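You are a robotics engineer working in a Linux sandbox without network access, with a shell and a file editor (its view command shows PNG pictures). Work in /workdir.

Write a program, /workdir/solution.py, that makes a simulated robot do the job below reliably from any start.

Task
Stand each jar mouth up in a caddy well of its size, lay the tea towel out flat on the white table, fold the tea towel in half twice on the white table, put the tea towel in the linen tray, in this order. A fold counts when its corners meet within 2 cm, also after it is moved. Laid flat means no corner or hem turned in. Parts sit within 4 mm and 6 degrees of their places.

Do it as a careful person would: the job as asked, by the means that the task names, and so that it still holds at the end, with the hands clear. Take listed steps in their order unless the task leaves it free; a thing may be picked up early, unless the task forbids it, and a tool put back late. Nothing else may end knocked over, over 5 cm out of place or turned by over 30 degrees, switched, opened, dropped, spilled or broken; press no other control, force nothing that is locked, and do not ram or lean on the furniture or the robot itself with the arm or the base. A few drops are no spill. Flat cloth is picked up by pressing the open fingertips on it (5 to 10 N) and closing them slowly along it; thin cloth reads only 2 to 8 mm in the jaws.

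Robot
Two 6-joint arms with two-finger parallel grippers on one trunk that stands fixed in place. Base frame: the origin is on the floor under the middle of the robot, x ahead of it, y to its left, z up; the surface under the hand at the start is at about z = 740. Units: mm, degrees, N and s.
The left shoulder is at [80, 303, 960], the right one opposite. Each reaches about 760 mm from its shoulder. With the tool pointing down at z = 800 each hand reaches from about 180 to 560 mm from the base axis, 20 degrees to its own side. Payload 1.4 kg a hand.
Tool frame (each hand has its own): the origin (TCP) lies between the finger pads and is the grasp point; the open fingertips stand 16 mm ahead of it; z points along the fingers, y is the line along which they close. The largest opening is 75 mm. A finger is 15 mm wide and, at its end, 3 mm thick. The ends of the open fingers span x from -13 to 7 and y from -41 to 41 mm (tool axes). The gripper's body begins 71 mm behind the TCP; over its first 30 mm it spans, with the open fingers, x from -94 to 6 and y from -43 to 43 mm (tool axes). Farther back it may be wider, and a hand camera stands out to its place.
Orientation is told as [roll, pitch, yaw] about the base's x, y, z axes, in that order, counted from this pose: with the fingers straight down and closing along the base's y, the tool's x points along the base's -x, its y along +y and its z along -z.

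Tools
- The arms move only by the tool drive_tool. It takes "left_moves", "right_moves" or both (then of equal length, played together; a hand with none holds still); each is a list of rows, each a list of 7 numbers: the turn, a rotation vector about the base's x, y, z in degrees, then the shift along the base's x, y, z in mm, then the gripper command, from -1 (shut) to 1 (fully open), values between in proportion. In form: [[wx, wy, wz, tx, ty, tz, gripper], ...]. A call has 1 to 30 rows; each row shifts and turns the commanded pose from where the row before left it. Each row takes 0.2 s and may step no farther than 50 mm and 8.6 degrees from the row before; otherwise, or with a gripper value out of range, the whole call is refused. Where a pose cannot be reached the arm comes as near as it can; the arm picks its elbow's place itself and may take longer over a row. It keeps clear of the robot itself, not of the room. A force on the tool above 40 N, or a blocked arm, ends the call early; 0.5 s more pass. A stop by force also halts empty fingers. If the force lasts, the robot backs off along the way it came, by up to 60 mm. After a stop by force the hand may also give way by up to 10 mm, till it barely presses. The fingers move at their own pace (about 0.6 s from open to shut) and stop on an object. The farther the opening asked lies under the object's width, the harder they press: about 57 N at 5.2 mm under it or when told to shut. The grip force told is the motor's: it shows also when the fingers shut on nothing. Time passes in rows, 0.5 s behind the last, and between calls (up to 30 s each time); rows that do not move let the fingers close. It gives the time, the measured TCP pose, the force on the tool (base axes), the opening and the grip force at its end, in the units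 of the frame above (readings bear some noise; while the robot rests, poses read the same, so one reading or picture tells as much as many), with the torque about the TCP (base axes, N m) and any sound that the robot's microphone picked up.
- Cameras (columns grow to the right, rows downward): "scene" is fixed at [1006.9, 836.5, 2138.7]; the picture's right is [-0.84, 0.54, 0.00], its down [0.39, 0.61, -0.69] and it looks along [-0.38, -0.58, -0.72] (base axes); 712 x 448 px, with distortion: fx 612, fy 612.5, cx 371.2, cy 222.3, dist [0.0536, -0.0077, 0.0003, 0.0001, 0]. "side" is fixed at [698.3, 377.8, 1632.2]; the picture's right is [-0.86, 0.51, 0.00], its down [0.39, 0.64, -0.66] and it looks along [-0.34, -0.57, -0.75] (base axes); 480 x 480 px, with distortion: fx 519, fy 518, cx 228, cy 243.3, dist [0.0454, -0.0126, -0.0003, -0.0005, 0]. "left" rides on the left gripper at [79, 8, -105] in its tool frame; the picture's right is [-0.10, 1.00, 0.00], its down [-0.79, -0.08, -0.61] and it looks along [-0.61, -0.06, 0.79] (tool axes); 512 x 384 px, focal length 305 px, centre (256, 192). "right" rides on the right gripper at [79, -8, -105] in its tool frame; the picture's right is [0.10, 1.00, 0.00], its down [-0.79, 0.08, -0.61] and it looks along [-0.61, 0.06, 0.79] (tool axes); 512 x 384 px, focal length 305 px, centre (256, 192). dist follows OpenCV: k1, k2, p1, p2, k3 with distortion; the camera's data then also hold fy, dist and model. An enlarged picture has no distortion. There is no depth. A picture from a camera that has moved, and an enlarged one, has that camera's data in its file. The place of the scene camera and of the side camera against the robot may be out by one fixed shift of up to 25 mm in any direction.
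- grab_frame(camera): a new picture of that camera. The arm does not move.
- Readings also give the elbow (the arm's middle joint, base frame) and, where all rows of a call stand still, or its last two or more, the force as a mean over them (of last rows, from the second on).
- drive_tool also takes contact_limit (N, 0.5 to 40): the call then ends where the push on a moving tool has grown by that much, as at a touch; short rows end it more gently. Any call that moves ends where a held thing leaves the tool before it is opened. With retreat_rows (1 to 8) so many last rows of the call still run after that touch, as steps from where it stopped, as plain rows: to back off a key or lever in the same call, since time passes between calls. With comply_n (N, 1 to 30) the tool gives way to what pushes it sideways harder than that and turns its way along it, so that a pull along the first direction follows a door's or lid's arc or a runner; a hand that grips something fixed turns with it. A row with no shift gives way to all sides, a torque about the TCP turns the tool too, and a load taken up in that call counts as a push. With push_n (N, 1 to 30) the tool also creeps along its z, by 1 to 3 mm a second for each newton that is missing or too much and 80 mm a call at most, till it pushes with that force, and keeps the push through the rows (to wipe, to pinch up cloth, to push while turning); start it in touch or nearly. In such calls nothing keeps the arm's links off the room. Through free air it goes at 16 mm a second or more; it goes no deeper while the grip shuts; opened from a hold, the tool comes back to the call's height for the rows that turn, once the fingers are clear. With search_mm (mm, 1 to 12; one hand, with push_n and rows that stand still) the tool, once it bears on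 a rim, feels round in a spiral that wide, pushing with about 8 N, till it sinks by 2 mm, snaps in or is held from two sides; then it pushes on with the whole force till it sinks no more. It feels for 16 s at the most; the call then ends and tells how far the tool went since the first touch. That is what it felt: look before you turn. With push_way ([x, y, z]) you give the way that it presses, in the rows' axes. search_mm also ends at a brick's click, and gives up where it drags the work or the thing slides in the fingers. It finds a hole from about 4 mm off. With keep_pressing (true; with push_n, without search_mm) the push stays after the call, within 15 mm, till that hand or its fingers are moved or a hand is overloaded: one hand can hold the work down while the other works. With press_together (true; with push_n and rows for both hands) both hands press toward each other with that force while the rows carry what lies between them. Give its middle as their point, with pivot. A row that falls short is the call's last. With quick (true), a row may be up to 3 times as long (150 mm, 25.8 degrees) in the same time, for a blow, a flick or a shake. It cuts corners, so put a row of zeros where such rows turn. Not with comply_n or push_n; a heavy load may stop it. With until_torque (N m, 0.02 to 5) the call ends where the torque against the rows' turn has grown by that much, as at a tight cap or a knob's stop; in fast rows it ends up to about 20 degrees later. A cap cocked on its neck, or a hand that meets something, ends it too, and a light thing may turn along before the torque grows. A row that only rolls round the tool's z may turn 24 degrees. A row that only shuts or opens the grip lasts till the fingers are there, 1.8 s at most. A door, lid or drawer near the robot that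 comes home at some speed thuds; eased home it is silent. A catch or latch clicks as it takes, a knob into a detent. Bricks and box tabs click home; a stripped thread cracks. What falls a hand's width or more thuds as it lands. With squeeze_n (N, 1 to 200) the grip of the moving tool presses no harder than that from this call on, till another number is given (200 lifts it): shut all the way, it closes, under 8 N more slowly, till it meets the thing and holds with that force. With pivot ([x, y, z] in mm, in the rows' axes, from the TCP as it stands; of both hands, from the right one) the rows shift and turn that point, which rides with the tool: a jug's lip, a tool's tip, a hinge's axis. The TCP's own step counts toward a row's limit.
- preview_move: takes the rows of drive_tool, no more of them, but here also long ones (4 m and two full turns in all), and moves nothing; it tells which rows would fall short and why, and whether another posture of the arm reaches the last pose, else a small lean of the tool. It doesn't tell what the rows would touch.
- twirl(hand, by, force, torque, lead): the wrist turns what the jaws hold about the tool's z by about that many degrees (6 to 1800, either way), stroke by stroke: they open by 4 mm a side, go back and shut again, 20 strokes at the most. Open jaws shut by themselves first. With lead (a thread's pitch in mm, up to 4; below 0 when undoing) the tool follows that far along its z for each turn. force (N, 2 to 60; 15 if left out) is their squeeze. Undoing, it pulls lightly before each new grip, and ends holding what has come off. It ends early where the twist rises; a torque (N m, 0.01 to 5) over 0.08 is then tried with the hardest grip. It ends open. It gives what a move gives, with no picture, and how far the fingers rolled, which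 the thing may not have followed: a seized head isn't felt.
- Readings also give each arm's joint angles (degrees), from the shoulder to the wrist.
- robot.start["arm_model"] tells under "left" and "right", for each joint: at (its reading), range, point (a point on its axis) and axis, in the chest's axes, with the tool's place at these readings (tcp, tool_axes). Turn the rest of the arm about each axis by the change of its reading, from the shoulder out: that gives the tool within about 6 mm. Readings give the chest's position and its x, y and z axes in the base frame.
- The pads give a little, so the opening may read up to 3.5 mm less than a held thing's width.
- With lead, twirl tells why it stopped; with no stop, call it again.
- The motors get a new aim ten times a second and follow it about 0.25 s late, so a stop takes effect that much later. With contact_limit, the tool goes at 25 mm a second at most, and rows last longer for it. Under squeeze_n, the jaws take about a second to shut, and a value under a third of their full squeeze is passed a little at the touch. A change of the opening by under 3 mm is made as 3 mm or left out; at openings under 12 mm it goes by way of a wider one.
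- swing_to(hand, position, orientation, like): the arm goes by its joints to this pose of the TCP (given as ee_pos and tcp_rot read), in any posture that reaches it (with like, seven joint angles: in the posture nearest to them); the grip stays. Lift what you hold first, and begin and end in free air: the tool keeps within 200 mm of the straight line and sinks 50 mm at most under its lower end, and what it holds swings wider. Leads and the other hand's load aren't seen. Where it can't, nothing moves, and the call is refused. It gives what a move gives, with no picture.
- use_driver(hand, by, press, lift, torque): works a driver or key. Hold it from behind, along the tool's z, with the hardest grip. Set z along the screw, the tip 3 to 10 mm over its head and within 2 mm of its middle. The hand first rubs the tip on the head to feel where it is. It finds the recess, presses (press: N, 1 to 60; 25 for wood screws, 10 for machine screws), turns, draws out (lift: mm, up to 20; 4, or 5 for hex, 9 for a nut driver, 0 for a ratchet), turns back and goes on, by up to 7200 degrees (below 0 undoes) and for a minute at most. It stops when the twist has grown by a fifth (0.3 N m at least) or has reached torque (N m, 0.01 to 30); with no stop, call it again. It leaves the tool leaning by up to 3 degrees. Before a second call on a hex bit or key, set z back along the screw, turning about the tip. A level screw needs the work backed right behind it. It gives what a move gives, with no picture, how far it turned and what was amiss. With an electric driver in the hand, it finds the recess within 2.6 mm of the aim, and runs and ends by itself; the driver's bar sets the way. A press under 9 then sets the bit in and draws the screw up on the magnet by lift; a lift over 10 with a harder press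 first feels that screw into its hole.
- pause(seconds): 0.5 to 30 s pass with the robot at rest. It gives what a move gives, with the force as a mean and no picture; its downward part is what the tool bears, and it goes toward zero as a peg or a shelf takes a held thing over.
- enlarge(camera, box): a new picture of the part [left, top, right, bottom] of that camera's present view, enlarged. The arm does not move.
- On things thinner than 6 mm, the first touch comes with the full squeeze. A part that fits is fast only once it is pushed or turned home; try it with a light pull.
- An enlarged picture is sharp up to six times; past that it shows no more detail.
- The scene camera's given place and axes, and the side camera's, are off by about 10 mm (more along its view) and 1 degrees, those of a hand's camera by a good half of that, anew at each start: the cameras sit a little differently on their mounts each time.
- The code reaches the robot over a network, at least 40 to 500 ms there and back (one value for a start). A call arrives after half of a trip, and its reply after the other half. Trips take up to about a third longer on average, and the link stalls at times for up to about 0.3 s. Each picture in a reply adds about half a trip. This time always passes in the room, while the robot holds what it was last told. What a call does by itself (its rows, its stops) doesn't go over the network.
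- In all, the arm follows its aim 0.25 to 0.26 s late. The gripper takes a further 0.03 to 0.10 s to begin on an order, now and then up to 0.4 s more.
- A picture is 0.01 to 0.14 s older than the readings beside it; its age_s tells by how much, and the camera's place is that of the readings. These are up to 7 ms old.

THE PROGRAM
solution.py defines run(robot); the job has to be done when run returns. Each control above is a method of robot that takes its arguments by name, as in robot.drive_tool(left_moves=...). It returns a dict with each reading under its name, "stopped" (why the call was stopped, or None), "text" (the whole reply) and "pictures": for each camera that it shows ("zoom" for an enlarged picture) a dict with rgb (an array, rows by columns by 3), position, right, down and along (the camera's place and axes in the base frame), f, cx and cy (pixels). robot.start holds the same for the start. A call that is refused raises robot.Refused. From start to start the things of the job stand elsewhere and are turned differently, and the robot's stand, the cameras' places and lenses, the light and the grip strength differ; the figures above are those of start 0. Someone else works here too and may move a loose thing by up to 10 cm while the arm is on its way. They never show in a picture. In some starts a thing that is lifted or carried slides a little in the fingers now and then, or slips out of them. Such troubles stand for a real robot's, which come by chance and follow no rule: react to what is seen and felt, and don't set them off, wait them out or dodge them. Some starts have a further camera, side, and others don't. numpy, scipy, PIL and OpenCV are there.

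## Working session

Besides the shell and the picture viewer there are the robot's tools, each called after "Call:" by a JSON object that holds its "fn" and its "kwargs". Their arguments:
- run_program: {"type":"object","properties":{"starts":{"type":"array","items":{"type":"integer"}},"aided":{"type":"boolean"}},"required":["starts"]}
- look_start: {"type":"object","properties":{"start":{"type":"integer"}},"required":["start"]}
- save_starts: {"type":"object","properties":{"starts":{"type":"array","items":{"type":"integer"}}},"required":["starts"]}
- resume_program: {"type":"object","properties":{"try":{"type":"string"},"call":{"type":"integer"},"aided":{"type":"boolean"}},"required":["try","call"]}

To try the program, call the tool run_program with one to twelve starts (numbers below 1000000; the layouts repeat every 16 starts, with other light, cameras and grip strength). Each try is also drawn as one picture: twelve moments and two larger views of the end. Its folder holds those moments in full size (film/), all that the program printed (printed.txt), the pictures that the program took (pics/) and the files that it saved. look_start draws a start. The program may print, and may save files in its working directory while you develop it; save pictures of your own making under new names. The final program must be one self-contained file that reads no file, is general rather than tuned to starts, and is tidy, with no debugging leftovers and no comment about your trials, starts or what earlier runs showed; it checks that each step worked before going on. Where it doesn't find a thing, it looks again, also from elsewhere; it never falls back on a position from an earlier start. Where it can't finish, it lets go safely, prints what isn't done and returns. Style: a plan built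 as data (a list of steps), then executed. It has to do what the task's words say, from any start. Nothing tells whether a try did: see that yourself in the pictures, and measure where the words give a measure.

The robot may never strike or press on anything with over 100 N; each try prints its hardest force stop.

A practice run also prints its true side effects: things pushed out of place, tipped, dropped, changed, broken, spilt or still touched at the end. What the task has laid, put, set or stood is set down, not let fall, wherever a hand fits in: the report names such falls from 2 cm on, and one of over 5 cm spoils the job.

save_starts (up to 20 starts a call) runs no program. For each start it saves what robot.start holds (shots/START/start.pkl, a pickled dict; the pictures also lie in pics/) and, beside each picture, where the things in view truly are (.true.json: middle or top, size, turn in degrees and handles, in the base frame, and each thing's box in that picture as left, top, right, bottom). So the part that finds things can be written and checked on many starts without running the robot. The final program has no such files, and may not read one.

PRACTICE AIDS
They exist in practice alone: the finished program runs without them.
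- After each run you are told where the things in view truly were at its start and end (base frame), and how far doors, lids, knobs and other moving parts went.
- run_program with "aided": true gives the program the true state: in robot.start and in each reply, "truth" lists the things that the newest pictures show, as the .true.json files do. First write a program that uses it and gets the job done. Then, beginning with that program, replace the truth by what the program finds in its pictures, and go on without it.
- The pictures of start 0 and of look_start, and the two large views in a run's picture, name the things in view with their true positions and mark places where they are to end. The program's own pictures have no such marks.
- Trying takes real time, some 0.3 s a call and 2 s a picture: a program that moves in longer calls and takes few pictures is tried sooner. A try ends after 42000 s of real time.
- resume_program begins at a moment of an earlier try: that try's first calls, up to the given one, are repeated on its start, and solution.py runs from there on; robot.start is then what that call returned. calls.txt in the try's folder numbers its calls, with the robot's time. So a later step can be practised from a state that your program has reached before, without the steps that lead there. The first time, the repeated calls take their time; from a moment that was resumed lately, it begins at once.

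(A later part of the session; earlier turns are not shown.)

```bash
cd /workdir; cat dev/kit3.py dev/kit4.py dev/x_r.py dev/r.sh
```

```text
def local(c,way): return ((c-c.mean(0))@np.array([way,left_of(way),UP]).T).round().astype(int).tolist()
def gaps(c):
    d=norm(c[:,None]-c); return [int(round(d[i,j])) for i,j in ((0,1),(3,2),(0,3),(1,2),(0,2),(1,3))]
def state(st):
    c=towel_truth(st,SPY); return (c-[0,0,740]).round().astype(int).tolist(),gaps(c),[(a.width,round(a.grip_force)) for a in st.arms]
def watch_work(st,filming=True):
    """logging around the real code"""
    def seen(tw,*a,**k):
        tw.tag='t%03d'%SPY.n; c=towel_truth(st,SPY) if SPY.truth else None; draw_towel(st,tw,tw.tag+'.png',c); st.last_towel=tw
        return tw.tag,'area %.2f seen %.2f rag %.0f'%(tw.area/TOWEL_AREA,tw.share_seen,tw.raggedness),'sides',side_lengths(tw.corners).round(),'err',SPY.truth and norm(tw.corners[:,None,:2]-c[:,:2]).min(0).round()
    trace('see_towel',seen)
    trace('best_haul',lambda h,st_,o,*a:(show_haul(h),[k for k,v in globals().items() if v is h.kind],round(min(x[0] for x in o),1)) if h else ...)
    old=Haul.sight
    def sight(h,arm,mark,reach=15):
        v=st.look(st.cameras[arm.name]); m,s=mark.locate(v,reach); c=towel_truth(st,SPY); k=norm(c-mark.corner).argmin()
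        say('sight',arm.name,round(float(m),2),s[:2].round(1),'true',(c[np.argsort(norm(c-mark.corner))[:2]]-mark.corner)[:,:2].round().tolist()); return s*(m>.6)
    Haul.sight=sight
    def shot(h,label,fixed=()):
        if filming and h.kind is not RESTING_TOUCH: film(st,surroundings(at_height(np.mean([p.track[-1] for p in h.pulls],0),TABLE_Z),130),[p.arm.name+'!' for p in h.pulls[:1]]+list(fixed),label)
    trace('pinch',lambda r,h:(shot(h,'shut'),[(p.arm.tip-p.arm.tip_at(h.paths[p.arm][SUBSTEPS])).round() for p in h.pulls],state(st))[1:],Haul)
    for C in (Haul,Turnover): trace('carry',lambda r,h:(shot(h,'laid'),[(p.arm.tip-p.arm.tip_at(h.paths[p.arm][-2*SUBSTEPS-1])).round() for p in h.pulls],state(st))[1:],C)
    def done(r,h,t):
        shot(h,'free',['scene']); way=unit(at_height(h.pulls[0].sweep,0.)+1e-6); return state(st),local(towel_truth(st,SPY),way) if h.kind in (DOUBLE_HEM_PINCH,TOWING_PINCH) else ''
    for C in (Haul,Slide): trace('run',done,C)
    trace('send',lambda r,*a,**k:r or ...,Rig)
def lenient():
    FLAT.least=(285,365); FLAT.raggedness=20; HALVED.least,HALVED.most,HALVED.raggedness=(170,285),(215,335),25
    QUARTERED.least,QUARTERED.most,QUARTERED.raggedness=(110,140),(200,240),40
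def hands(st): return [(a.name[0],(a.tip-[0,0,740]).round(1),round(float(abs(a.pose[1][2,1])/DEG),1),round(float(np.arcsin(a.pose[1][2,0])/DEG)),a.force.round(),SPY.last[a.name+'_torque'],a.width,a.grip_force) for a in st.arms]
def take_over(robot,path):
    st=restore(robot,path)
    for a in st.arms: a.take(robot.start); a.opening=a.width; st.rig.resync(a)
    return st
def stepwise(st):
    old=Rig.send
    def send(rig,aims,openings=None,**o):
        if openings is None or len(openings)!=5: return old(rig,aims,openings,**o)
        say('pressed',hands(st))
        for k in range(5):
            f=old(rig,{a:q[k:k+1] for a,q in aims.items()},openings[k:k+1]); say('  row',k,hands(st),state(st)[0],(f or '')[:80])
            if f: return f
    Rig.send=send
WIDE_PINCH = Pinch(opening=72, lead=0, strictness=12, within=2.5, drop=6, drag=140, force=8, bulk=2)
NUDGE = Pinch(opening=44, lead=0, strictness=12, within=2, drop=0, force=2)
class Doubling(Haul):
    loop,anchor=36,10*DEG
    def gather(self, arms):
        rig,kind=self.rig,self.kind
        with suppress(Slip):
            rig.send({arm:np.tile(arm.aim,(4,1)) for arm in arms},np.linspace(kind.opening,self.loop,4))
        tell(self.station,'arch',hands(self.station))
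        aims={}
        for pull in self.pulls:
            arm,tool=pull.arm,pull.arm.pose[1]
            if arm not in arms: continue
            lead=-at_height(tool[:,1],0.)*np.sign(tool[:,1]@heading(pull.outward[0]))
            turned=tilted(self.anchor*lead)@tool
            steps=[arm.reach_tip(arm.tip+lead*(self.loop-o)/2+(o/2*np.sin(self.anchor)+1.5)*UP,turned)-arm.joints for o in (self.loop,self.loop,4)]
            aims[arm]=arm.aim+np.array(steps)
        with suppress(Slip): rig.send({a:q[:2] for a,q in aims.items()},[self.loop]*2)
        tell(self.station,'canted',hands(self.station))
        for _ in range(3):
            with suppress(Slip):
                rig.send({a:q[[2,2]] for a,q in aims.items()},[0,0]); break
        tell(self.station,'shut',hands(self.station))
        with suppress(Slip):
            rig.follow({arm: [arm.shift_tip(arm.joints, 10 * UP)] for arm in arms}, rest=2)
def second_folds(station, corners, pale, closed_side, roll=0, leading=None):
    options=[]; sides=side_lengths(corners)
    for side in np.argsort(sides)[:2]:
        first, second, third, fourth = np.roll(corners,-side,0)
        ends = np.array([first+fourth, second+third])/2
        along = unit(ends[1]-ends[0]); across=left_of(along); inwards=np.array([along,-along])
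        if leading is not None and across@leading>0: continue
        is_open=inwards@closed_side>0
        grips = ends + 18*inwards + roll*across
        hem=ends[is_open.argmax()]; inward=inwards[is_open.argmax()]
        marks=[Patch(at_height(hem-4*CHECK*across,CLOTH_Z+2),np.array([across,inward]),pale,(4*CHECK,26 if o else 160)) for o in is_open]
        for option in lays(station, grips, [across]*2, along, (sides[side], sides[side-1]/2-12), WIDE_PINCH, norm(grips[1]-grips[0])+22):
            for pull,mark in zip(option[1],marks): pull.marks=(mark,)
            options.append(option)
    return options
def best_of(C,st,options,enough=3):
    found=[]
    for cost,pulls,kind,*rest in sorted(options,key=lambda o:o[0]):
        h=C(st,pulls,kind,*rest)
        if h.cost<1e3: found.append((cost+h.cost,h))
        if len(found)==enough: break
    h=min(found,key=lambda o:o[0])[1]; say(show_haul(h)); return h
def true_box(st,tw):
    c=corners(st); q=tw.corners.copy()
    for k in range(4):
        d=norm(c-q[k])
        if d.min()<25: q[k]=c[d<25].mean(0); q[k,1]=c[d<25][:,1].min()
    return q
def loc(st,way,label):
    c=tell(st,label); say('    local',local(c,way)); return c
def second_fold(st,h,tw):
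    around=surroundings(np.array([p.track[k] for p in h.pulls for k in (0,-1)]),110); way=unit(at_height(sum(p.sweep for p in h.pulls),0.))
    h.approach(tw); h.pinch()
    top=(TOP+1)*SUBSTEPS; h.advance(2*SUBSTEPS,top); h.stretch(top,top+SUBSTEPS); loc(st,way,'taut')
    h.advance(top+SUBSTEPS,-2*SUBSTEPS-1); st.rig.settle({a:p[-2*SUBSTEPS-1] for a,p in h.paths.items()},within=6,tries=1); say(hands(st)); loc(st,way,'laid'); film(st,around,['left!','right!'],'laid')
    h.release(); c=loc(st,way,'free'); film(st,around,['left!','right!','scene'],'free'); return c,way
def nudge(st,pins,way,stroke,opening=44):
    """pins: arm -> where the holding finger stands; the other finger stands `opening` along way"""
    k=replace(NUDGE,opening=opening); pulls=[Pull(a,np.array([p+opening/2*way]*2),np.full(2,bearing(-way)),10*UP) for a,p in pins.items()]
    h=Haul(st,pulls,k); say('nudge',show_haul(h))
    for a,path in h.paths.items(): a.opening=opening; st.travel(a,path[0],rest=2)
    arms=list(h.paths); h.press(arms,k.force); say(hands(st)); film(st,None,[a.name+'!' for a in arms],'pin')
    aims={a:a.aim+np.outer([0,.5,1,1],a.shift_tip(a.joints,-stroke/2*way)-a.joints) for a in arms}
    with suppress(Slip): st.rig.send(aims,opening-stroke*np.array([0,.5,1,1]))
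    say(hands(st)); film(st,None,[a.name+'!' for a in arms],'nudged')
    st.rig.follow({a:a.shift_tip(np.tile(a.joints,(3,1)),np.outer([15,40,HOVER],UP)) for a in arms},speed=.4)
    return loc(st,way,'nudged')
def true_sight(st,top=(1,2)):
    def sight(h,arm,mark,reach=15):
        v=st.look(st.cameras[arm.name]); m,s=mark.locate(v,reach); c=towel_truth(st,SPY); k=np.argsort(norm(c-mark.corner))[:2]; t=at_height([c[i] for i in k if i in top][0]-mark.corner,0.)
        say('sight',arm.name,round(float(m),2),s[:2].round(1),'true',t[:2].round(1)); return t*(mark.spot[1]<50)
    Haul.sight=sight
def hem_overs(station,corners,pale,closed_side,kind,s,gain,comb,insets=(16,24),end=None):
    options=[]
    for side in np.argsort(side_lengths(corners))[:2]:
        q=np.roll(corners,-side,axis=0)
        near,far=q[[[0,1],[3,2]]][:,np.argsort(q[:2]@closed_side)]
        way=unit((far-near).sum(axis=0)); inward=left_of(way)*np.sign(left_of(way)@closed_side)
        if end is not None and way@end<0: continue
        ins=np.outer([insets[0],-insets[1]],inward); drag=kind.opening/2-kind.lead; far=far-drag*way
        tracks=[arc_track(a+(s-drag)*way,b-(s+gain)*way,kind.drop) for a,b in zip(near+ins,far+ins)]
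        tracks[1][TOP+1:]+=14*inward
        mark=Patch(at_height(near[0],CLOTH_Z+2),np.array([way,inward]),pale)
        marks=[(mark,Patch(at_height(far[0],CLOTH_Z+2),np.array([-way,inward]),pale,(16,26))),(replace(mark,spot=(26,TOWEL_LENGTH/2-65)),)]
        for arms in itertools.permutations(station.arms):
            pulls=[Pull(arm,t,np.full(len(t),bearing(-way)),comb[0]*way+comb[1]*UP,m) for arm,t,m in zip(arms,tracks,marks)]
            options.append((working_cost(station.room,arms,[t[[0,-1]] for t in tracks]).sum()+np.exp(5*inward@unit(arms[0].base-arms[1].base)),pulls,kind,True))
    return options
def hem_over(st,h,tw,pictures=True):
    way=unit(at_height(h.pulls[0].sweep,0.)); around=surroundings(np.array([p.track[k] for p in h.pulls for k in (4,-1)]),80); cams=[p.arm.name+'!' for p in h.pulls]
    h.approach(tw); h.pinch(); film(st,around,cams,'shut')
    h.carry(); say(hands(st)); h.release(); say(hands(st)); c=loc(st,way,'free'); return c,way
def soft_gather(h,arms):
    rig,kind,aims,st=h.rig,h.kind,{},h.station
    for pull in h.pulls:
        arm,(_,tool)=pull.arm,pull.arm.pose
        line=at_height(tool[:,1],0.0)*(tool[:,1]@heading(pull.outward[0]))
        inward=arm.shift_tip(arm.joints,-kind.lead*line)-arm.joints
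        aims[arm]=arm.aim+np.outer(np.linspace(0.3,1,4),inward)
    for first in (0,3,3):
        with suppress(Slip):
            rig.send({arm:aims[arm][first:] for arm in arms},np.linspace(kind.opening,20,4)[first:]); break
    tell(st,'arch',hands(st))
    with suppress(Slip): rig.follow({arm:[arm.shift_tip(arm.joints,0.5*UP)] for arm in arms},rest=1)
    say('eased',hands(st))
    for k in range(3):
        with suppress(Slip):
            rig.set_jaws(dict.fromkeys(arms,0.),squeeze_n=6); tell(st,'soft',hands(st)); break
    rig.wait(1); tell(st,'waited',hands(st))
    with suppress(Slip): rig.follow({arm:[arm.shift_tip(arm.joints,6*UP)] for arm in arms},rest=2)
    tell(st,'lifted',hands(st))
    with suppress(Slip): rig.set_jaws(dict.fromkeys(arms,0.),squeeze_n=200)
    tell(st,'firm',hands(st))
def zoom(st,arm,label,box=(150,90,360,250),cols=5):
    v=st.rig.call('enlarge',camera=arm.name,box=list(box))['pictures']['zoom']['rgb']; x=(255*(cv2.resize(v,(312,234),interpolation=cv2.INTER_AREA)/255.)**.7).astype(np.uint8)[...,::-1].copy()
    cv2.putText(x,label,(3,14),0,.5,(0,0,220),1); FILM.append(x); film(st,None,[],cols=cols)
    if 0: pass
def filmout(name='film1.png',cols=5):
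    r=FILM+[0*FILM[0]]*(-len(FILM)%cols); cv2.imwrite(name,np.vstack([np.hstack(r[i:i+cols]) for i in range(0,len(r),cols)]))
def experiment(robot):
    st=take_over(robot,'/workdir/runs/026_start1/t325.pk'); watch_work(st,False); w=TowelWork(st); lenient(); true_sight(st); R=st.arms[1]; rig=st.rig
    w.pale,w.creases=np.array([-.62,.78,0]),[np.array([0,1.,0])]; st.room.towel=table_points(st.room.table)[:,:2]
    tw=w.towel; q=true_box(st,tw); k=replace(DOUBLE_HEM_PINCH,opening=56,lead=8,cant=3*DEG)
    h=best_of(Turnover,st,hem_overs(st,q,w.pale,w.creases[0],k,44,22,(65,-4),end=np.array([1,0,0])))
    h=Haul(st,h.pulls[:1],k); h.approach(tw); h.press([R],5); zoom(st,R,'pressed')
    line=at_height(R.pose[1][:,1],0.)*(R.pose[1][:,1]@heading(h.pulls[0].outward[0])); inward=R.shift_tip(R.joints,-k.lead*line)-R.joints; aim=R.aim.copy()
    for o in (47,38,30,24,19,15,11.5,8,4.5,0):
        for _ in range(2):
            with suppress(Slip): rig.send({R:[aim+inward*min(1,(66-o)/40)]*2},[o,o]); break
        say(o,hands(st)[1],state(st)[0]); zoom(st,R,str(o))
    rig.follow({R:[R.shift_tip(R.joints,20*UP)]},rest=2); tell(st,'up'); zoom(st,R,'up')
    film(st,surroundings(R.tip+[40,40,0],90),['scene','side'],'up')
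#!/bin/bash
cd /workdir; date; d=$(ls -dt runs/*/ | head -1); echo $d; cat $d/out.txt | dev/c.sh | cut -c1-270; cp $d/film1.png view/a.png
```

```bash
cd /workdir; cat src/10_arm.py src/20_rig.py; cat dev/kit.py
```

```text
# --------------------------------------------------------------------------------------------- arm

SHOULDER_OUT, UPPER_ARM, FOREARM, WRIST_LINK = 20.0, 264.0, 252.25, 74.0
FOREARM_BEND = 13.76 * DEG
WRIST_TO_TCP = np.array([44.0, 0.0, 166.4])
JOINT_LOW = np.array([-146, -86, 24, -87, -87, -117]) * DEG
JOINT_HIGH = np.array([146, 116, 172, 87, 87, 117]) * DEG
JOINT_RESERVE = np.array([6, 5, 7, 3, 5, 3]) * DEG
LEAST_WRIST_OUT = 80.0
STIFFNESS = np.array([80.0, 80.0, 80.0, 10.0, 10.0, 10.0])  # N m per radian of lag
FRICTION_LAG = np.array([0.35, 0.75, 0.5, 0.8, 0.8, 0.85]) * DEG
FRICTION_PER_LOAD = np.array([0, 0.05, 0.08, 0, 0, 0]) * DEG
GEAR_PLAY = np.array([0.19, 0.04, 0.05, 0.08, 0.06, 0.05]) * DEG
SAG_PER_LOAD = np.array([0, 0.05, 0.05, 0.45, 0.45, 0]) * DEG
FULL_OPENING = 75.0
FINGERTIP = np.array([0.0, 0.0, 16.0])
CAMERA_MOUNT = {
    "left": (np.array([79.3, 7.9, -104.7]), from_rotvec(np.array([-28.45, -31.37, 91.73]) * DEG)),
    "right": (np.array([79.3, -7.9, -104.7]), from_rotvec(np.array([-30.55, -27.72, 81.1]) * DEG)),
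}

# Balls (x, y, z, radius; tool axes) that cover the hand. A finger's y counts from its pad.
FINGER_BALLS = np.array([
    [-1, 1.5, 13, 3], [4, 2, 6, 3], [-11, 2, 5, 3], [2, 4, -12, 5], [-20, 4, -13, 5],
    [-1, 8, -34, 8], [-36, 8, -33, 8], [-6, 12, -58, 13], [-42, 12, -57, 13], [-80, 12, -61, 13]])
HAND_BALLS = np.array([
    [-20, -22, -85, 28], [-20, 22, -85, 28], [-68, -22, -85, 28], [-68, 22, -85, 28],
    [-50, 0, -122, 42], [-44, 0, -166, 36], [-44, 0, -205, 38],
    [88, 0, -117, 27], [52, 0, -126, 12], [18, 0, -136, 12]])
LIMB_RADII = np.array([46, 46, 46, 46, 46, 46, 46, 66, 52, 50, 46])
FINGER_COUNT = 2 * len(FINGER_BALLS)
HAND_COUNT = FINGER_COUNT + len(HAND_BALLS)

TRUNK_MIDDLE, TRUNK_HALF = np.array([57.0, 0.0]), np.array([123.0, 463.0])
TRUNK_BOTTOM, TRUNK_TOP = 838.0, 892.0
MAST_PLACE, MAST_RADIUS = np.array([-40.0, 0.0]), 35.0


class Arm:
    """Kinematics of one arm, with what has been learnt of its joints and its camera.

    Joint angles are the true ones unless a name says `read`. The motors' readings differ from
    them by fixed offsets, by sag under gravity and by gear play.
    """

    def __init__(self, name, reading):
        self.name = name
        self.side = 1 if name == "left" else -1
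        self.base = np.array([60.0, 300.0 * self.side, 960.0])
        self.offset = np.zeros(6)
        self.mount_error = np.zeros(6)
        self.sense = np.zeros(6)
        self.friction = np.ones(6)
        self.take(reading)
        self.aim = self.read.copy()
        self.opening = self.width

    def take(self, reading):
        position = np.array(reading[self.name + "_ee_pos"], float)
        turn = Rotation.from_euler("xyz", reading[self.name + "_tcp_rot"], degrees=True)
        self.read = self.inverse(position, turn.as_matrix() @ attitude(0, 0))
        self.angles = list(reading[self.name + "_joint angles"])
        self.width = reading[self.name + "_width"]
        self.grip_force = reading[self.name + "_grip_force"]
        self.force = np.array(reading[self.name + "_ft_force"], float)

    @property
    def joints(self):
        return self.to_true(self.read, self.sense)

    @property
    def pose(self):
        return self.forward(self.joints)

    @property
    def tip(self):
        return self.tip_at(self.joints)

    def tip_at(self, q):
        position, tool = self.forward(q)
        return position + tool @ FINGERTIP

    def to_true(self, read, sense):
        return read + self.offset + SAG_PER_LOAD * self.gravity_load(read) - GEAR_PLAY * sense

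    def to_read(self, joints, sense):
        return joints - self.offset - SAG_PER_LOAD * self.gravity_load(joints) + GEAR_PLAY * sense

    def dead_band(self, joints):
        """How far each joint trails its command while it moves."""
        return self.friction * (FRICTION_LAG + FRICTION_PER_LOAD * abs(self.gravity_load(joints)))

    def chain(self, q):
        """A point on each joint's axis, those axes, and the tool's pose."""
        q = np.moveaxis(np.asarray(q, float), -1, 0)
        swivel = turn_about(2, q[0])
        out, across = swivel[..., 0], swivel[..., 1]

        def link(length, pitch):
            return length * (np.sin(pitch)[..., None] * out + np.cos(pitch)[..., None] * UP)

        shoulder = self.base + SHOULDER_OUT * out
        elbow = shoulder + link(UPPER_ARM, q[1])
        wrist = elbow + link(FOREARM, q[1] + q[2] - FOREARM_BEND)
        pitched = swivel @ turn_about(1, q[1] + q[2] + q[3])
        hub = wrist + WRIST_LINK * pitched[..., 2]
        tool = pitched @ turn_about(0, q[4]) @ turn_about(2, q[5])
        points = np.stack([self.base + 0 * out, shoulder, elbow, wrist, hub, hub], axis=-2)
        axes = np.stack([swivel[..., 2], across, across, across, pitched[..., 0], tool[..., 2]], -2)
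        return points, axes, hub + tool @ WRIST_TO_TCP, tool

    def forward(self, q):
        return self.chain(q)[2:]

    def inverse(self, position, tool):
        """Joint angles for tool poses; the elbow comes out straight where they are too far."""
        hub = position - tool @ WRIST_TO_TCP - self.base
        swivel = bearing(hub)
        local = turn_about(2, -swivel) @ tool
        pitch = np.arctan2(local[..., 0, 2], local[..., 2, 2]) % (2 * np.pi)
        out = norm(hub[..., :2]) - SHOULDER_OUT - WRIST_LINK * np.sin(pitch)
        up = hub[..., 2] - WRIST_LINK * np.cos(pitch)
        cosine = (out ** 2 + up ** 2 - UPPER_ARM ** 2 - FOREARM ** 2) / (2 * UPPER_ARM * FOREARM)
        bend = np.arccos(np.clip(cosine, -1, 1))
        shoulder = np.arctan2(out, up) - np.arctan2(
            FOREARM * np.sin(bend), UPPER_ARM + FOREARM * np.cos(bend))
        elbow = bend + FOREARM_BEND
        return np.stack([swivel, shoulder, elbow, pitch - shoulder - elbow,
                         np.arcsin(np.clip(-local[..., 1, 2], -1, 1)),
                         np.arctan2(local[..., 1, 0], local[..., 1, 1])], axis=-1)

    def reach_tip(self, tip, tool):
        """Joint angles that bring the point between the fingertips to `tip`."""
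        return self.inverse(tip - tool @ FINGERTIP, tool)

    def shift_tip(self, q, shift):
        """Postures like q with the fingertips shifted; the hand leans over where the joints would run out."""
        leans = np.outer(np.arange(0, 40, 2), [1, -1]).reshape(-1, *[1] * q.ndim) * DEG
        postures = self.reach_tip(self.tip_at(q) + shift, self.forward(q + leans * np.eye(6)[3])[1])
        slack = np.minimum(self.slack(postures), np.minimum(self.slack(q), 0) - DEG)
        return np.take_along_axis(postures, slack.argmax(axis=0)[None, ..., None], axis=0)[0]

    def slack(self, q):
        """The least angle that any joint has left of its working range; below 0 out of reach."""
        read = q - self.offset
        pitches = np.cumsum(read[..., 1:4], axis=-1) - [0, FOREARM_BEND, 0]
        wrist_out = SHOULDER_OUT + np.sin(pitches) @ [UPPER_ARM, FOREARM, WRIST_LINK]
        ranges = np.minimum(read - JOINT_LOW, JOINT_HIGH - read) - JOINT_RESERVE
        return np.minimum(ranges.min(axis=-1), (wrist_out - LEAST_WRIST_OUT) / UPPER_ARM)

    def jacobian(self, q, point):
        """How a point that rides on the tool shifts, and how the tool turns, with each joint."""
        points, axes, _, _ = self.chain(q)
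        return np.vstack([np.cross(axes, point - points).T, axes.T])

    def gravity_load(self, q):
        """The torque of the arm's own weight on each joint, in N m."""
        points, axes, _, tool = self.chain(q)
        middles = (points[..., 1:4, :] + points[..., 2:5, :]) / 2
        links = [(middles[..., 0, :], 1.5, 2), (middles[..., 1, :], 1.0, 3),
                 (middles[..., 2, :], 0.8, 4), (points[..., 4, :] + 70 * tool[..., 2], 0.8, 6)]
        load = np.zeros(np.shape(q))
        for middle, mass, carriers in links:
            moment = np.cross(middle[..., None, :] - points, -9.81e-3 * mass * UP)
            load[..., :carriers] += (moment * axes).sum(axis=-1)[..., :carriers]
        return load

    def camera_in_tool(self):
        place, axes = CAMERA_MOUNT[self.name]
        return place + self.mount_error[:3], from_rotvec(self.mount_error[3:]) @ axes

    def camera(self, q):
        position, tool = self.forward(q)
        place, axes = self.camera_in_tool()
        return position + tool @ place, tool @ axes

    def balls(self, q, opening):
        """Centres and radii of balls that cover the fingers, the hand and the arm, in this order."""
        points, axes, position, tool = self.chain(q)
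        finger = FINGER_BALLS + [0, opening / 2, 0, 0]
        hand = np.vstack([finger, finger * [1, -1, 1, 1], HAND_BALLS])
        shoulder, elbow, wrist, hub = np.moveaxis(points[..., 1:5, :], -2, 0)
        crest = elbow + 55 * unit(np.cross(wrist - elbow, axes[..., 2, :]))
        limb = [hub - 65 * axes[..., 4, :]]
        limb += [wrist + t * (crest - wrist) for t in np.linspace(0, 1, 6)]
        limb += [elbow + t * (shoulder - elbow) for t in np.linspace(0, 0.6, 4)]
        centres = position[..., None, :] + hand[:, :3] @ np.swapaxes(tool, -1, -2)
        return (np.concatenate([centres, np.stack(limb, axis=-2)], axis=-2),
                np.concatenate([hand[:, 3], LIMB_RADII]))

    def own_gap(self, centres, radii):
        """Distance from the hand to the arm's own shoulder."""
        return (norm(centres - self.base) - radii)[..., :HAND_COUNT].min(axis=-1) - 80


# ------------------------------------------------------------------------------------------ motion

ROW_SHIFT, ROW_TURN, ROWS_PER_CALL = 48.0, 8.3 * DEG, 30


def row_lengths(arm, joints):
    """The length of each step of a joint path, in rows at full speed."""
    position, tool = arm.forward(joints)
    turn = norm(to_rotvec(tool[1:] @ np.swapaxes(tool[:-1], 1, 2)))
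    swing = abs(np.diff(joints, axis=0)).max(axis=1) / 1.3
    return np.maximum(norm(np.diff(position, axis=0)) / ROW_SHIFT, np.maximum(turn, swing) / ROW_TURN)


def resample(values, stations, wanted):
    return np.stack([np.interp(wanted, stations, column) for column in np.transpose(values)], axis=1)


class Rig:
    """Moves the two arms along joint paths, making up for the friction of their soft joints."""

    def __init__(self, robot):
        self.robot = robot
        self.arms = [Arm(name, robot.start) for name in ("left", "right")]

    def other(self, arm):
        return self.arms[arm is self.arms[0]]

    def call(self, control, **arguments):
        try:
            reply = getattr(self.robot, control)(**arguments)
        except self.robot.Refused as refusal:
            raise Trouble(f"{control} was refused: {refusal}") from refusal
        if "left_ee_pos" in reply:
            for arm in self.arms:
                arm.take(reply)
        return reply

    def send(self, aims, openings=None, **options):
        """Commands, for each arm, a series of joint aims (as read), one row each, and perhaps of openings.

        Returns why the arms did not get through it, if they did not.
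        """
        series = {}
        for arm, joints in aims.items():
            jaws = np.full(len(joints), arm.opening) if openings is None else openings
            series[arm] = np.column_stack([[arm.aim, *np.clip(joints, JOINT_LOW, JOINT_HIGH)], [jaws[0], *jaws]])
        while True:
            lengths = np.max([row_lengths(arm, s[:, :6]) for arm, s in series.items()], axis=0)
            if lengths.max() <= 1:
                break
            steps = np.hstack([0] + [i + np.arange(1, n + 1) / n for i, n in enumerate(lengths // 1 + 1)])
            series = {arm: resample(s, np.arange(len(s)), steps) for arm, s in series.items()}
        for first in range(0, len(lengths), ROWS_PER_CALL):
            parts = {arm: s[first:first + ROWS_PER_CALL + 1] for arm, s in series.items()}
            reply = self.call("drive_tool", **options, **{arm.name + "_moves": self.rows(arm, part) for arm, part in parts.items()})
            for arm, part in parts.items():
                arm.aim, arm.opening = part[-1, :6], part[-1, 6]
            fault = reply["stopped"] or next((key for key in reply if "out of reach" in key), None)
            if fault:
                for arm in self.arms:
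                    self.resync(arm)
                if "left the tool" in fault:
                    raise Slip("something slipped from the fingers")
                return fault
        return None

    @staticmethod
    def rows(arm, series):
        position, tool = arm.forward(series[:, :6])
        turns = to_rotvec(tool[1:] @ np.swapaxes(tool[:-1], 1, 2)) / DEG
        grips = np.clip(2 * series[1:, 6] / FULL_OPENING - 1, -1, 1)
        return np.column_stack([turns, np.diff(position, axis=0), grips]).tolist()

    def follow(self, paths, speed=1.0, press=0.0, rest=1, sliding=False):
        """Runs equally long joint paths together; `press` is a downward force at their end."""
        paths = {arm: np.vstack([arm.joints, path]) for arm, path in paths.items()}
        lengths = np.max([row_lengths(arm, path) for arm, path in paths.items()], axis=0)
        stations = np.concatenate([[0], np.cumsum(lengths + 1e-6)])
        pace = np.concatenate([[0.6], np.ones(int(stations[-1] / (0.92 * speed))), [0.55, 0.2]])
        wanted = stations[-1] * np.cumsum(pace) / pace.sum()
        aims, steady = {}, {}
        for arm, path in paths.items():
            joints = resample(path, stations, wanted)
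            senses = self.senses(path[0], joints, arm.sense)
            aim = arm.to_read(joints, senses) + senses * arm.dead_band(joints)
            torque = arm.jacobian(joints[-1], arm.forward(joints[-1])[0])[2] * -press / 1000
            aims[arm] = np.vstack([aim + sliding * torque / STIFFNESS] + [aim[-1] + torque / STIFFNESS] * rest)
            arm.sense = senses[-1]
            steady[arm] = (joints[-1] - joints[max(len(joints) - 6, 0)]) * arm.sense > 3 * DEG
        fault = self.send(aims)
        if fault and any(norm(arm.tip - arm.tip_at(path[-1])) > 35 for arm, path in paths.items()):
            raise Trouble(f"a move fell short: {fault}")
        if not (press or fault):
            for arm, moved in steady.items():
                ratio = (arm.aim - arm.read) * arm.sense / arm.dead_band(arm.read)
                arm.friction[moved] *= np.clip(ratio[moved], 0.6, 1.6) ** 0.2

    @staticmethod
    def senses(start, joints, sense):
        """The direction in which each joint is travelling at each point of a path."""
        farthest, senses = start, []
        for q in joints:
            sense = np.where(abs(q - farthest) > 0.08 * DEG, np.sign(q - farthest), sense)
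            farthest = np.where((q - farthest) * sense > 0, q, farthest)
            senses.append(sense)
        return np.array(senses)

    def settle(self, goals, within=1.0, point=FINGERTIP, tries=4):
        """Nudges sticking joints till a point on each tool is that near to where it should be."""
        for _ in range(tries):
            aims = {}
            for arm, goal in goals.items():
                (position, tool), (wanted, axes) = arm.pose, arm.forward(goal)
                error = goal - arm.joints
                near = norm(position + tool @ point - wanted - axes @ point) < within
                if near and abs(error).max() < within * 0.8 * DEG:
                    continue
                moving = abs(error) > 0.07 * DEG
                sense = np.where(moving, np.sign(error), arm.sense)
                reversal = (sense - arm.sense) * (0.85 * arm.dead_band(goal) + GEAR_PLAY)
                aims[arm] = [arm.aim + moving * error + reversal] * 2
                arm.sense = sense
            if not aims:
                return
            self.send(aims)

    def set_jaws(self, openings, **options):
        for arm, opening in openings.items():
            arm.opening = opening
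        self.send({arm: [arm.aim] * 2 for arm in openings}, **options)

    def resync(self, arm):
        """Makes the command known again after a call that has shifted it by itself."""
        position, tool = arm.forward(arm.read)
        angles = Rotation.from_matrix(tool @ attitude(0, 0).T).as_euler("xyz", degrees=True)
        arm.aim, arm.sense = arm.read.copy(), np.zeros(6)
        self.call("swing_to", hand=arm.name, position=position.tolist(), orientation=angles.tolist(),
                  like=arm.angles)

    def wait(self, seconds):
        self.call("pause", seconds=seconds)


FILM=[]
def film(st,around,cams,label='',name='film1.png',cols=5):
    for c in cams:
        v=st.look(st.cameras[c.strip('!')]) if c.endswith('!') else st.look(st.cameras[c],around)
        im=np.zeros((234,312,3),np.uint8)
        if v:
            x=v.rgb[0:255,86:426] if c.endswith('!') else v.rgb; x=(255*(v.rgb[85:220,166:346]/255.)**.65).astype(np.uint8) if c.endswith('!!') else x; k=min(312/x.shape[1],234/x.shape[0]); x=cv2.resize(x,None,fx=k,fy=k,interpolation=cv2.INTER_AREA if k<1 else cv2.INTER_CUBIC)[:234,:312]; im[:x.shape[0],:x.shape[1]]=x[...,::-1]
        cv2.putText(im,f'{label} {c}',(3,14),0,.5,(0,0,220),1); FILM.append(im)
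    r=FILM+[0*FILM[0]]*(-len(FILM)%cols); cv2.imwrite(name,np.vstack([np.hstack(r[i:i+cols]) for i in range(0,len(r),cols)]))
def tell(st,label,*a): say(label,*a,state(st),SPY.known['tea towel'].get('lies_open'),SPY.known['tea towel'].get('top_z')); return towel_truth(st,SPY)
```

```bash
cd /workdir; cat dev/smoke.sh; cat dev/x_smoke2.py | head -30; cat dev/fake.py | head -70; cat build.py; cat dev/harness.py
```

```text
#!/bin/bash
cd /workdir; cp dev/x_r.py dev/x_smoke2.py; cat >> dev/x_smoke2.py <<F
_k=[0]; _see=see_towel
def see_towel(st,near=None):
    t=_see(st,near); k=_k[0]; _k[0]+=1
    box=lambda m,a,b,ang: at_height(m+np.array([[-a,b],[-a,-b],[a,-b],[a,b]])@turn_about(2,ang*DEG)[:2,:2].T,740.)
    t.corners=[box([455,10],194,155,-5),box([490,10],155,95,90),box([470,-60],155,95,${A:-5}),box([545,-60],80,95,${A:-5}),box(st.room.tray.middle[:2],80,95,90)][min(k,4)]
    t.outline=np.linspace(t.corners,np.roll(t.corners,-1,0),40).swapaxes(0,1).reshape(-1,3); t.middle=t.corners.mean(0); return t
F
python3 build.py x_smoke2.py; timeout 500 python3 dev/fake.py 1 runs/026_start1/t325.pk 2>&1 | tail -5; cat /tmp/fake_start1/out.txt | grep -v "^\[.*\[\[" | tail -${1:-8} | cut -c1-200;  python3 build.py x_r.py
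def experiment(robot):
    st=restore(robot,'/workdir/runs/026_start1/t325.pk'); watch_work(st); w=TowelWork(st)
    FLAT.least=(285,365); FLAT.raggedness=20; HALVED.least,HALVED.most,HALVED.raggedness=(170,285),(215,335),25
    QUARTERED.least,QUARTERED.most,QUARTERED.raggedness=(110,140),(200,240),40
    w.halve(); say('pale',w.pale,w.creases); w.quarter(); say('pale',w.pale,w.creases); save(st,'quartered'); w.stow(); tell(st,'end')
_k=[0]; _see=see_towel
def see_towel(st,near=None):
    t=_see(st,near); k=_k[0]; _k[0]+=1
    box=lambda m,a,b,ang: at_height(m+np.array([[-a,b],[-a,-b],[a,-b],[a,b]])@turn_about(2,ang*DEG)[:2,:2].T,740.)
    t.corners=[box([455,10],194,155,-5),box([490,10],155,95,90),box([470,-60],155,95,5),box([545,-60],80,95,5),box(st.room.tray.middle[:2],80,95,90)][min(k,4)]
    t.outline=np.linspace(t.corners,np.roll(t.corners,-1,0),40).swapaxes(0,1).reshape(-1,3); t.middle=t.corners.mean(0); return t
"""Smoke test: a kinematic stand-in robot that draws only the caddy."""
import sys,os,runpy,pickle,numpy as np,cv2
sys.path.insert(0,'/workdir/dev'); import sol,truth,t14
from scipy.spatial.transform import Rotation
class R:
    class Refused(Exception): pass
    def __init__(s,n):
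        s.start=pickle.load(open(f'/workdir/shots/{n}/start.pkl','rb')); s.start['truth']=truth.things(n); s.r={k:v for k,v in s.start.items() if k!='pictures'}
        s.arms={h:sol.Arm(h,s.r) for h in('left','right')}; s.pose={h:a.forward(a.read) for h,a in s.arms.items()}
        if len(sys.argv)>2: s.pose={a.name:a.forward(a.aim) for a in pickle.load(open('/workdir/'+sys.argv[2],'rb'))[0].arms}
        s.room=t14.fake_station(n).room; s.r['text']=''
        c=s.start['truth'][0]; s.cad=sol.Landmark.caddy([*c['centre'][:2],np.radians(c['yaw']+90)])
    def drive_tool(s,**k):
        for h in s.arms:
            p,R_=s.pose[h]
            for row in k.get(h+'_moves',[]):
                assert np.linalg.norm(row[:3])<=8.6 and np.linalg.norm(row[3:6])<=50,row
                p=p+row[3:6]; R_=sol.from_rotvec(np.radians(row[:3]))@R_; s.r[h+'_width']=(row[6]+1)*37.5; s.r['time']+=.2
            s.r[h+'_width']=max(s.r[h+'_width'],3.2)
            for j in s.room.jars:
                if abs(s.r[h+'_width']-(2*j.kind.radius-14))<.1: s.r[h+'_width']=2*j.kind.radius-1
            s.pose[h]=p,R_; s.r[h+'_ee_pos']=p; s.r[h+'_tcp_rot']=Rotation.from_matrix(R_@np.diag([-1,1,-1])).as_euler('xyz',degrees=True)
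        return dict(s.r)
    def enlarge(s,camera,box=None):
        P=dict(s.start['pictures'][camera]); H,W=P['rgb'].shape[:2]; P.pop('dist',0)
        if camera in s.arms:
            p,R_=s.pose[camera]; a,b=sol.CAMERA_MOUNT[camera]; P['position']=p+R_@a; P['right'],P['down'],P['along']=(R_@b).T
        if box:
            z=min(W/(box[2]-box[0]),H/(box[3]-box[1])); P['f']*=z; P['cx']=W/2+(P['cx']-(box[0]+box[2])/2)*z; P['cy']=H/2+(P['cy']-(box[1]+box[3])/2)*z
        im=np.full((H,W,3),120,np.uint8)
        def poly(X,c):
            d=(X-P['position'])@np.array([P['right'],P['down'],P['along']]).T
            if d[:,2].min()>10: cv2.fillPoly(im,[((d[:,:2]/d[:,2:]*P['f']+[P['cx']-.5,P['cy']-.5])*16).astype(np.int32)],c,cv2.LINE_AA,4)
        def line(X,c,w):
            d=(X-P['position'])@np.array([P['right'],P['down'],P['along']]).T
            if d[:,2].min()>10: cv2.polylines(im,[((d[:,:2]/d[:,2:]*P['f']+[P['cx']-.5,P['cy']-.5])*16).astype(np.int32)],True,c,max(1,int(w*P['f']/d[:,2].mean())),cv2.LINE_AA,4)
        for u in np.linspace(-465,465,7)[:-1]:
            for v in np.linspace(-290,290,5)[:-1]: poly(s.room.table.to_room(np.array([[u,v,740],[u+155,v,740],[u+155,v+145,740],[u,v+145,740]])),(210,210,210))
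        line(s.room.tray.corners-[0,0,10],(60,60,60),12)
        TW=sol.Landmark([*(s.room.table.middle[:2]-[80,-60]),1.6],np.array([150.,190]),741,[]); poly(TW.corners,(80,105,140))
        for u in np.arange(-150,170,48):
            line(TW.to_room(np.array([[u*.8,-190,741],[u*.8,190,741.]])),(200,200,200),6); line(TW.to_room(np.array([[-150,u,741],[150,u,741.]])),(200,200,200),6)
        poly(s.cad.corners,(210,160,90))
        for j in s.room.jars:
            for z,r in j.kind.rings: line(j.foot+sol.at_height(r*sol.heading(np.arange(0,6.28,.2)),z),(90,90,90),.7)
        for X in s.cad.outlines[0].points.reshape(4,-1,3): poly(s.cad.to_room(X),(90,70,40))
        P['rgb']=im; return {'pictures':{('zoom' if box else camera):P},'stopped':None}
    grab_frame=enlarge
    def swing_to(s,**k): return dict(s.r)
    pause=swing_to
os.makedirs('/tmp/fake_start'+sys.argv[1],exist_ok=True); os.chdir('/tmp/fake_start'+sys.argv[1])
G=runpy.run_path('/workdir/solution.py'); G['FRICTION_LAG'][:]=1e-6; G['FRICTION_PER_LOAD'][:]=0; G['SAG_PER_LOAD'][:]=0; G['GEAR_PLAY'][:]=0; g=G['run'].__globals__; mj=g['measure_jar']; g['measure_jar']=lambda v,k,f,a,*sp:(mj(v,k,f,a,*sp) and f,a,.5); mc=g['measure_caddy']; g['measure_caddy']=lambda *a:(mc(*a)[0],.5); g['Towel'].has_moved=lambda *a:False; G['run'](R(int(sys.argv[1])))
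import glob,sys
s=''.join(open(f).read() for f in sorted(glob.glob('/workdir/src/*.py'))).rstrip()+'\n'
open('/workdir/dev/sol.py','w').write(s)
if len(sys.argv)>1:
    s+='\n\n'+''.join(open('/workdir/dev/'+f+'.py').read() for f in ('harness','jr','tw','kit','kit2','kit3','kit4'))+open('/workdir/dev/'+sys.argv[1]).read()
open('/workdir/solution.py','w').write(s)
compile(s,'solution.py','exec'); print(len(s.split('\n')),'lines')
import sys,os,time,pickle,traceback,resource
np.set_printoptions(precision=2,suppress=True,linewidth=200)
class Spy:
    def __init__(s,robot):
        s.robot=robot; s.start=robot.start; s.Refused=robot.Refused; s.t0=time.time(); s.n=0; s.time=0; s.truth=robot.start.get('truth'); s.known={t['name']:t for t in s.truth or []}
        s.f=open('log.pk','wb'); s.note('start',{},robot.start)
    def note(s,name,k,r):
        r=dict(r); r['pictures']={c:dict(p,rgb=cv2.imencode('.png',p['rgb'],[cv2.IMWRITE_PNG_COMPRESSION,1])[1]) for c,p in r.get('pictures',{}).items()}
        pickle.dump((name,k,r),s.f); s.f.flush()
    def __getattr__(s,name):
        def call(**k):
            r=getattr(s.robot,name)(**k); s.n+=1; s.time=r.get('time',s.time); s.truth=r.get('truth') or s.truth; s.last=r; s.known.update({t['name']:t for t in s.truth or []})
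            s.note(name,k,r); return r
        return call
    def thing(s,n): return [t for t in s.truth or [] if n in t['name']]
def say(*a):
    print('[%d %.0fs r%.0f c%.0f]'%(SPY.n,SPY.time,time.time()-SPY.t0,time.process_time()),*a,flush=True)
def startno(): return int(os.getcwd().split('start')[-1].split('_')[0])
def trace(name,show=lambda r,*a,**k:r,owner=None):
    f=getattr(owner,name) if owner else globals()[name]
    def g(*a,**k):
        try: r=f(*a,**k)
        except Trouble as e: say(name,'TROUBLE',e); raise
        t=show(r,*a,**k)
        if t is not ...: say(name,t)
        return r
    if owner: setattr(owner,name,g)
    else: globals()[name]=g
real_run=globals().get('run')
def run(robot):
    global SPY
    SPY=Spy(robot); sys.stdout=open('out.txt','w')
    try: experiment(SPY)
    except Exception: print(traceback.format_exc())
    say('END maxrss',resource.getrusage(resource.RUSAGE_SELF).ru_maxrss//1024)
def dump(obj,name):
    import types
    m=types.ModuleType('sol'); sys.modules['sol']=m
    for k,v in list(globals().items()):
        if isinstance(v,type) and v.__module__ in('<run_path>','__main__','sol'): v.__module__='sol'; setattr(m,k,v)
    pickle.dump(obj,open(name,'wb'))
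def save(st,name):
    r=st.rig.robot; st.rig.robot=None; t=st.__dict__.pop('last_towel',None); dump((st,SPY.known),name+'.pk'); st.rig.robot=r; st.last_towel=t; say('SAVED',name,'after call',SPY.n)
```

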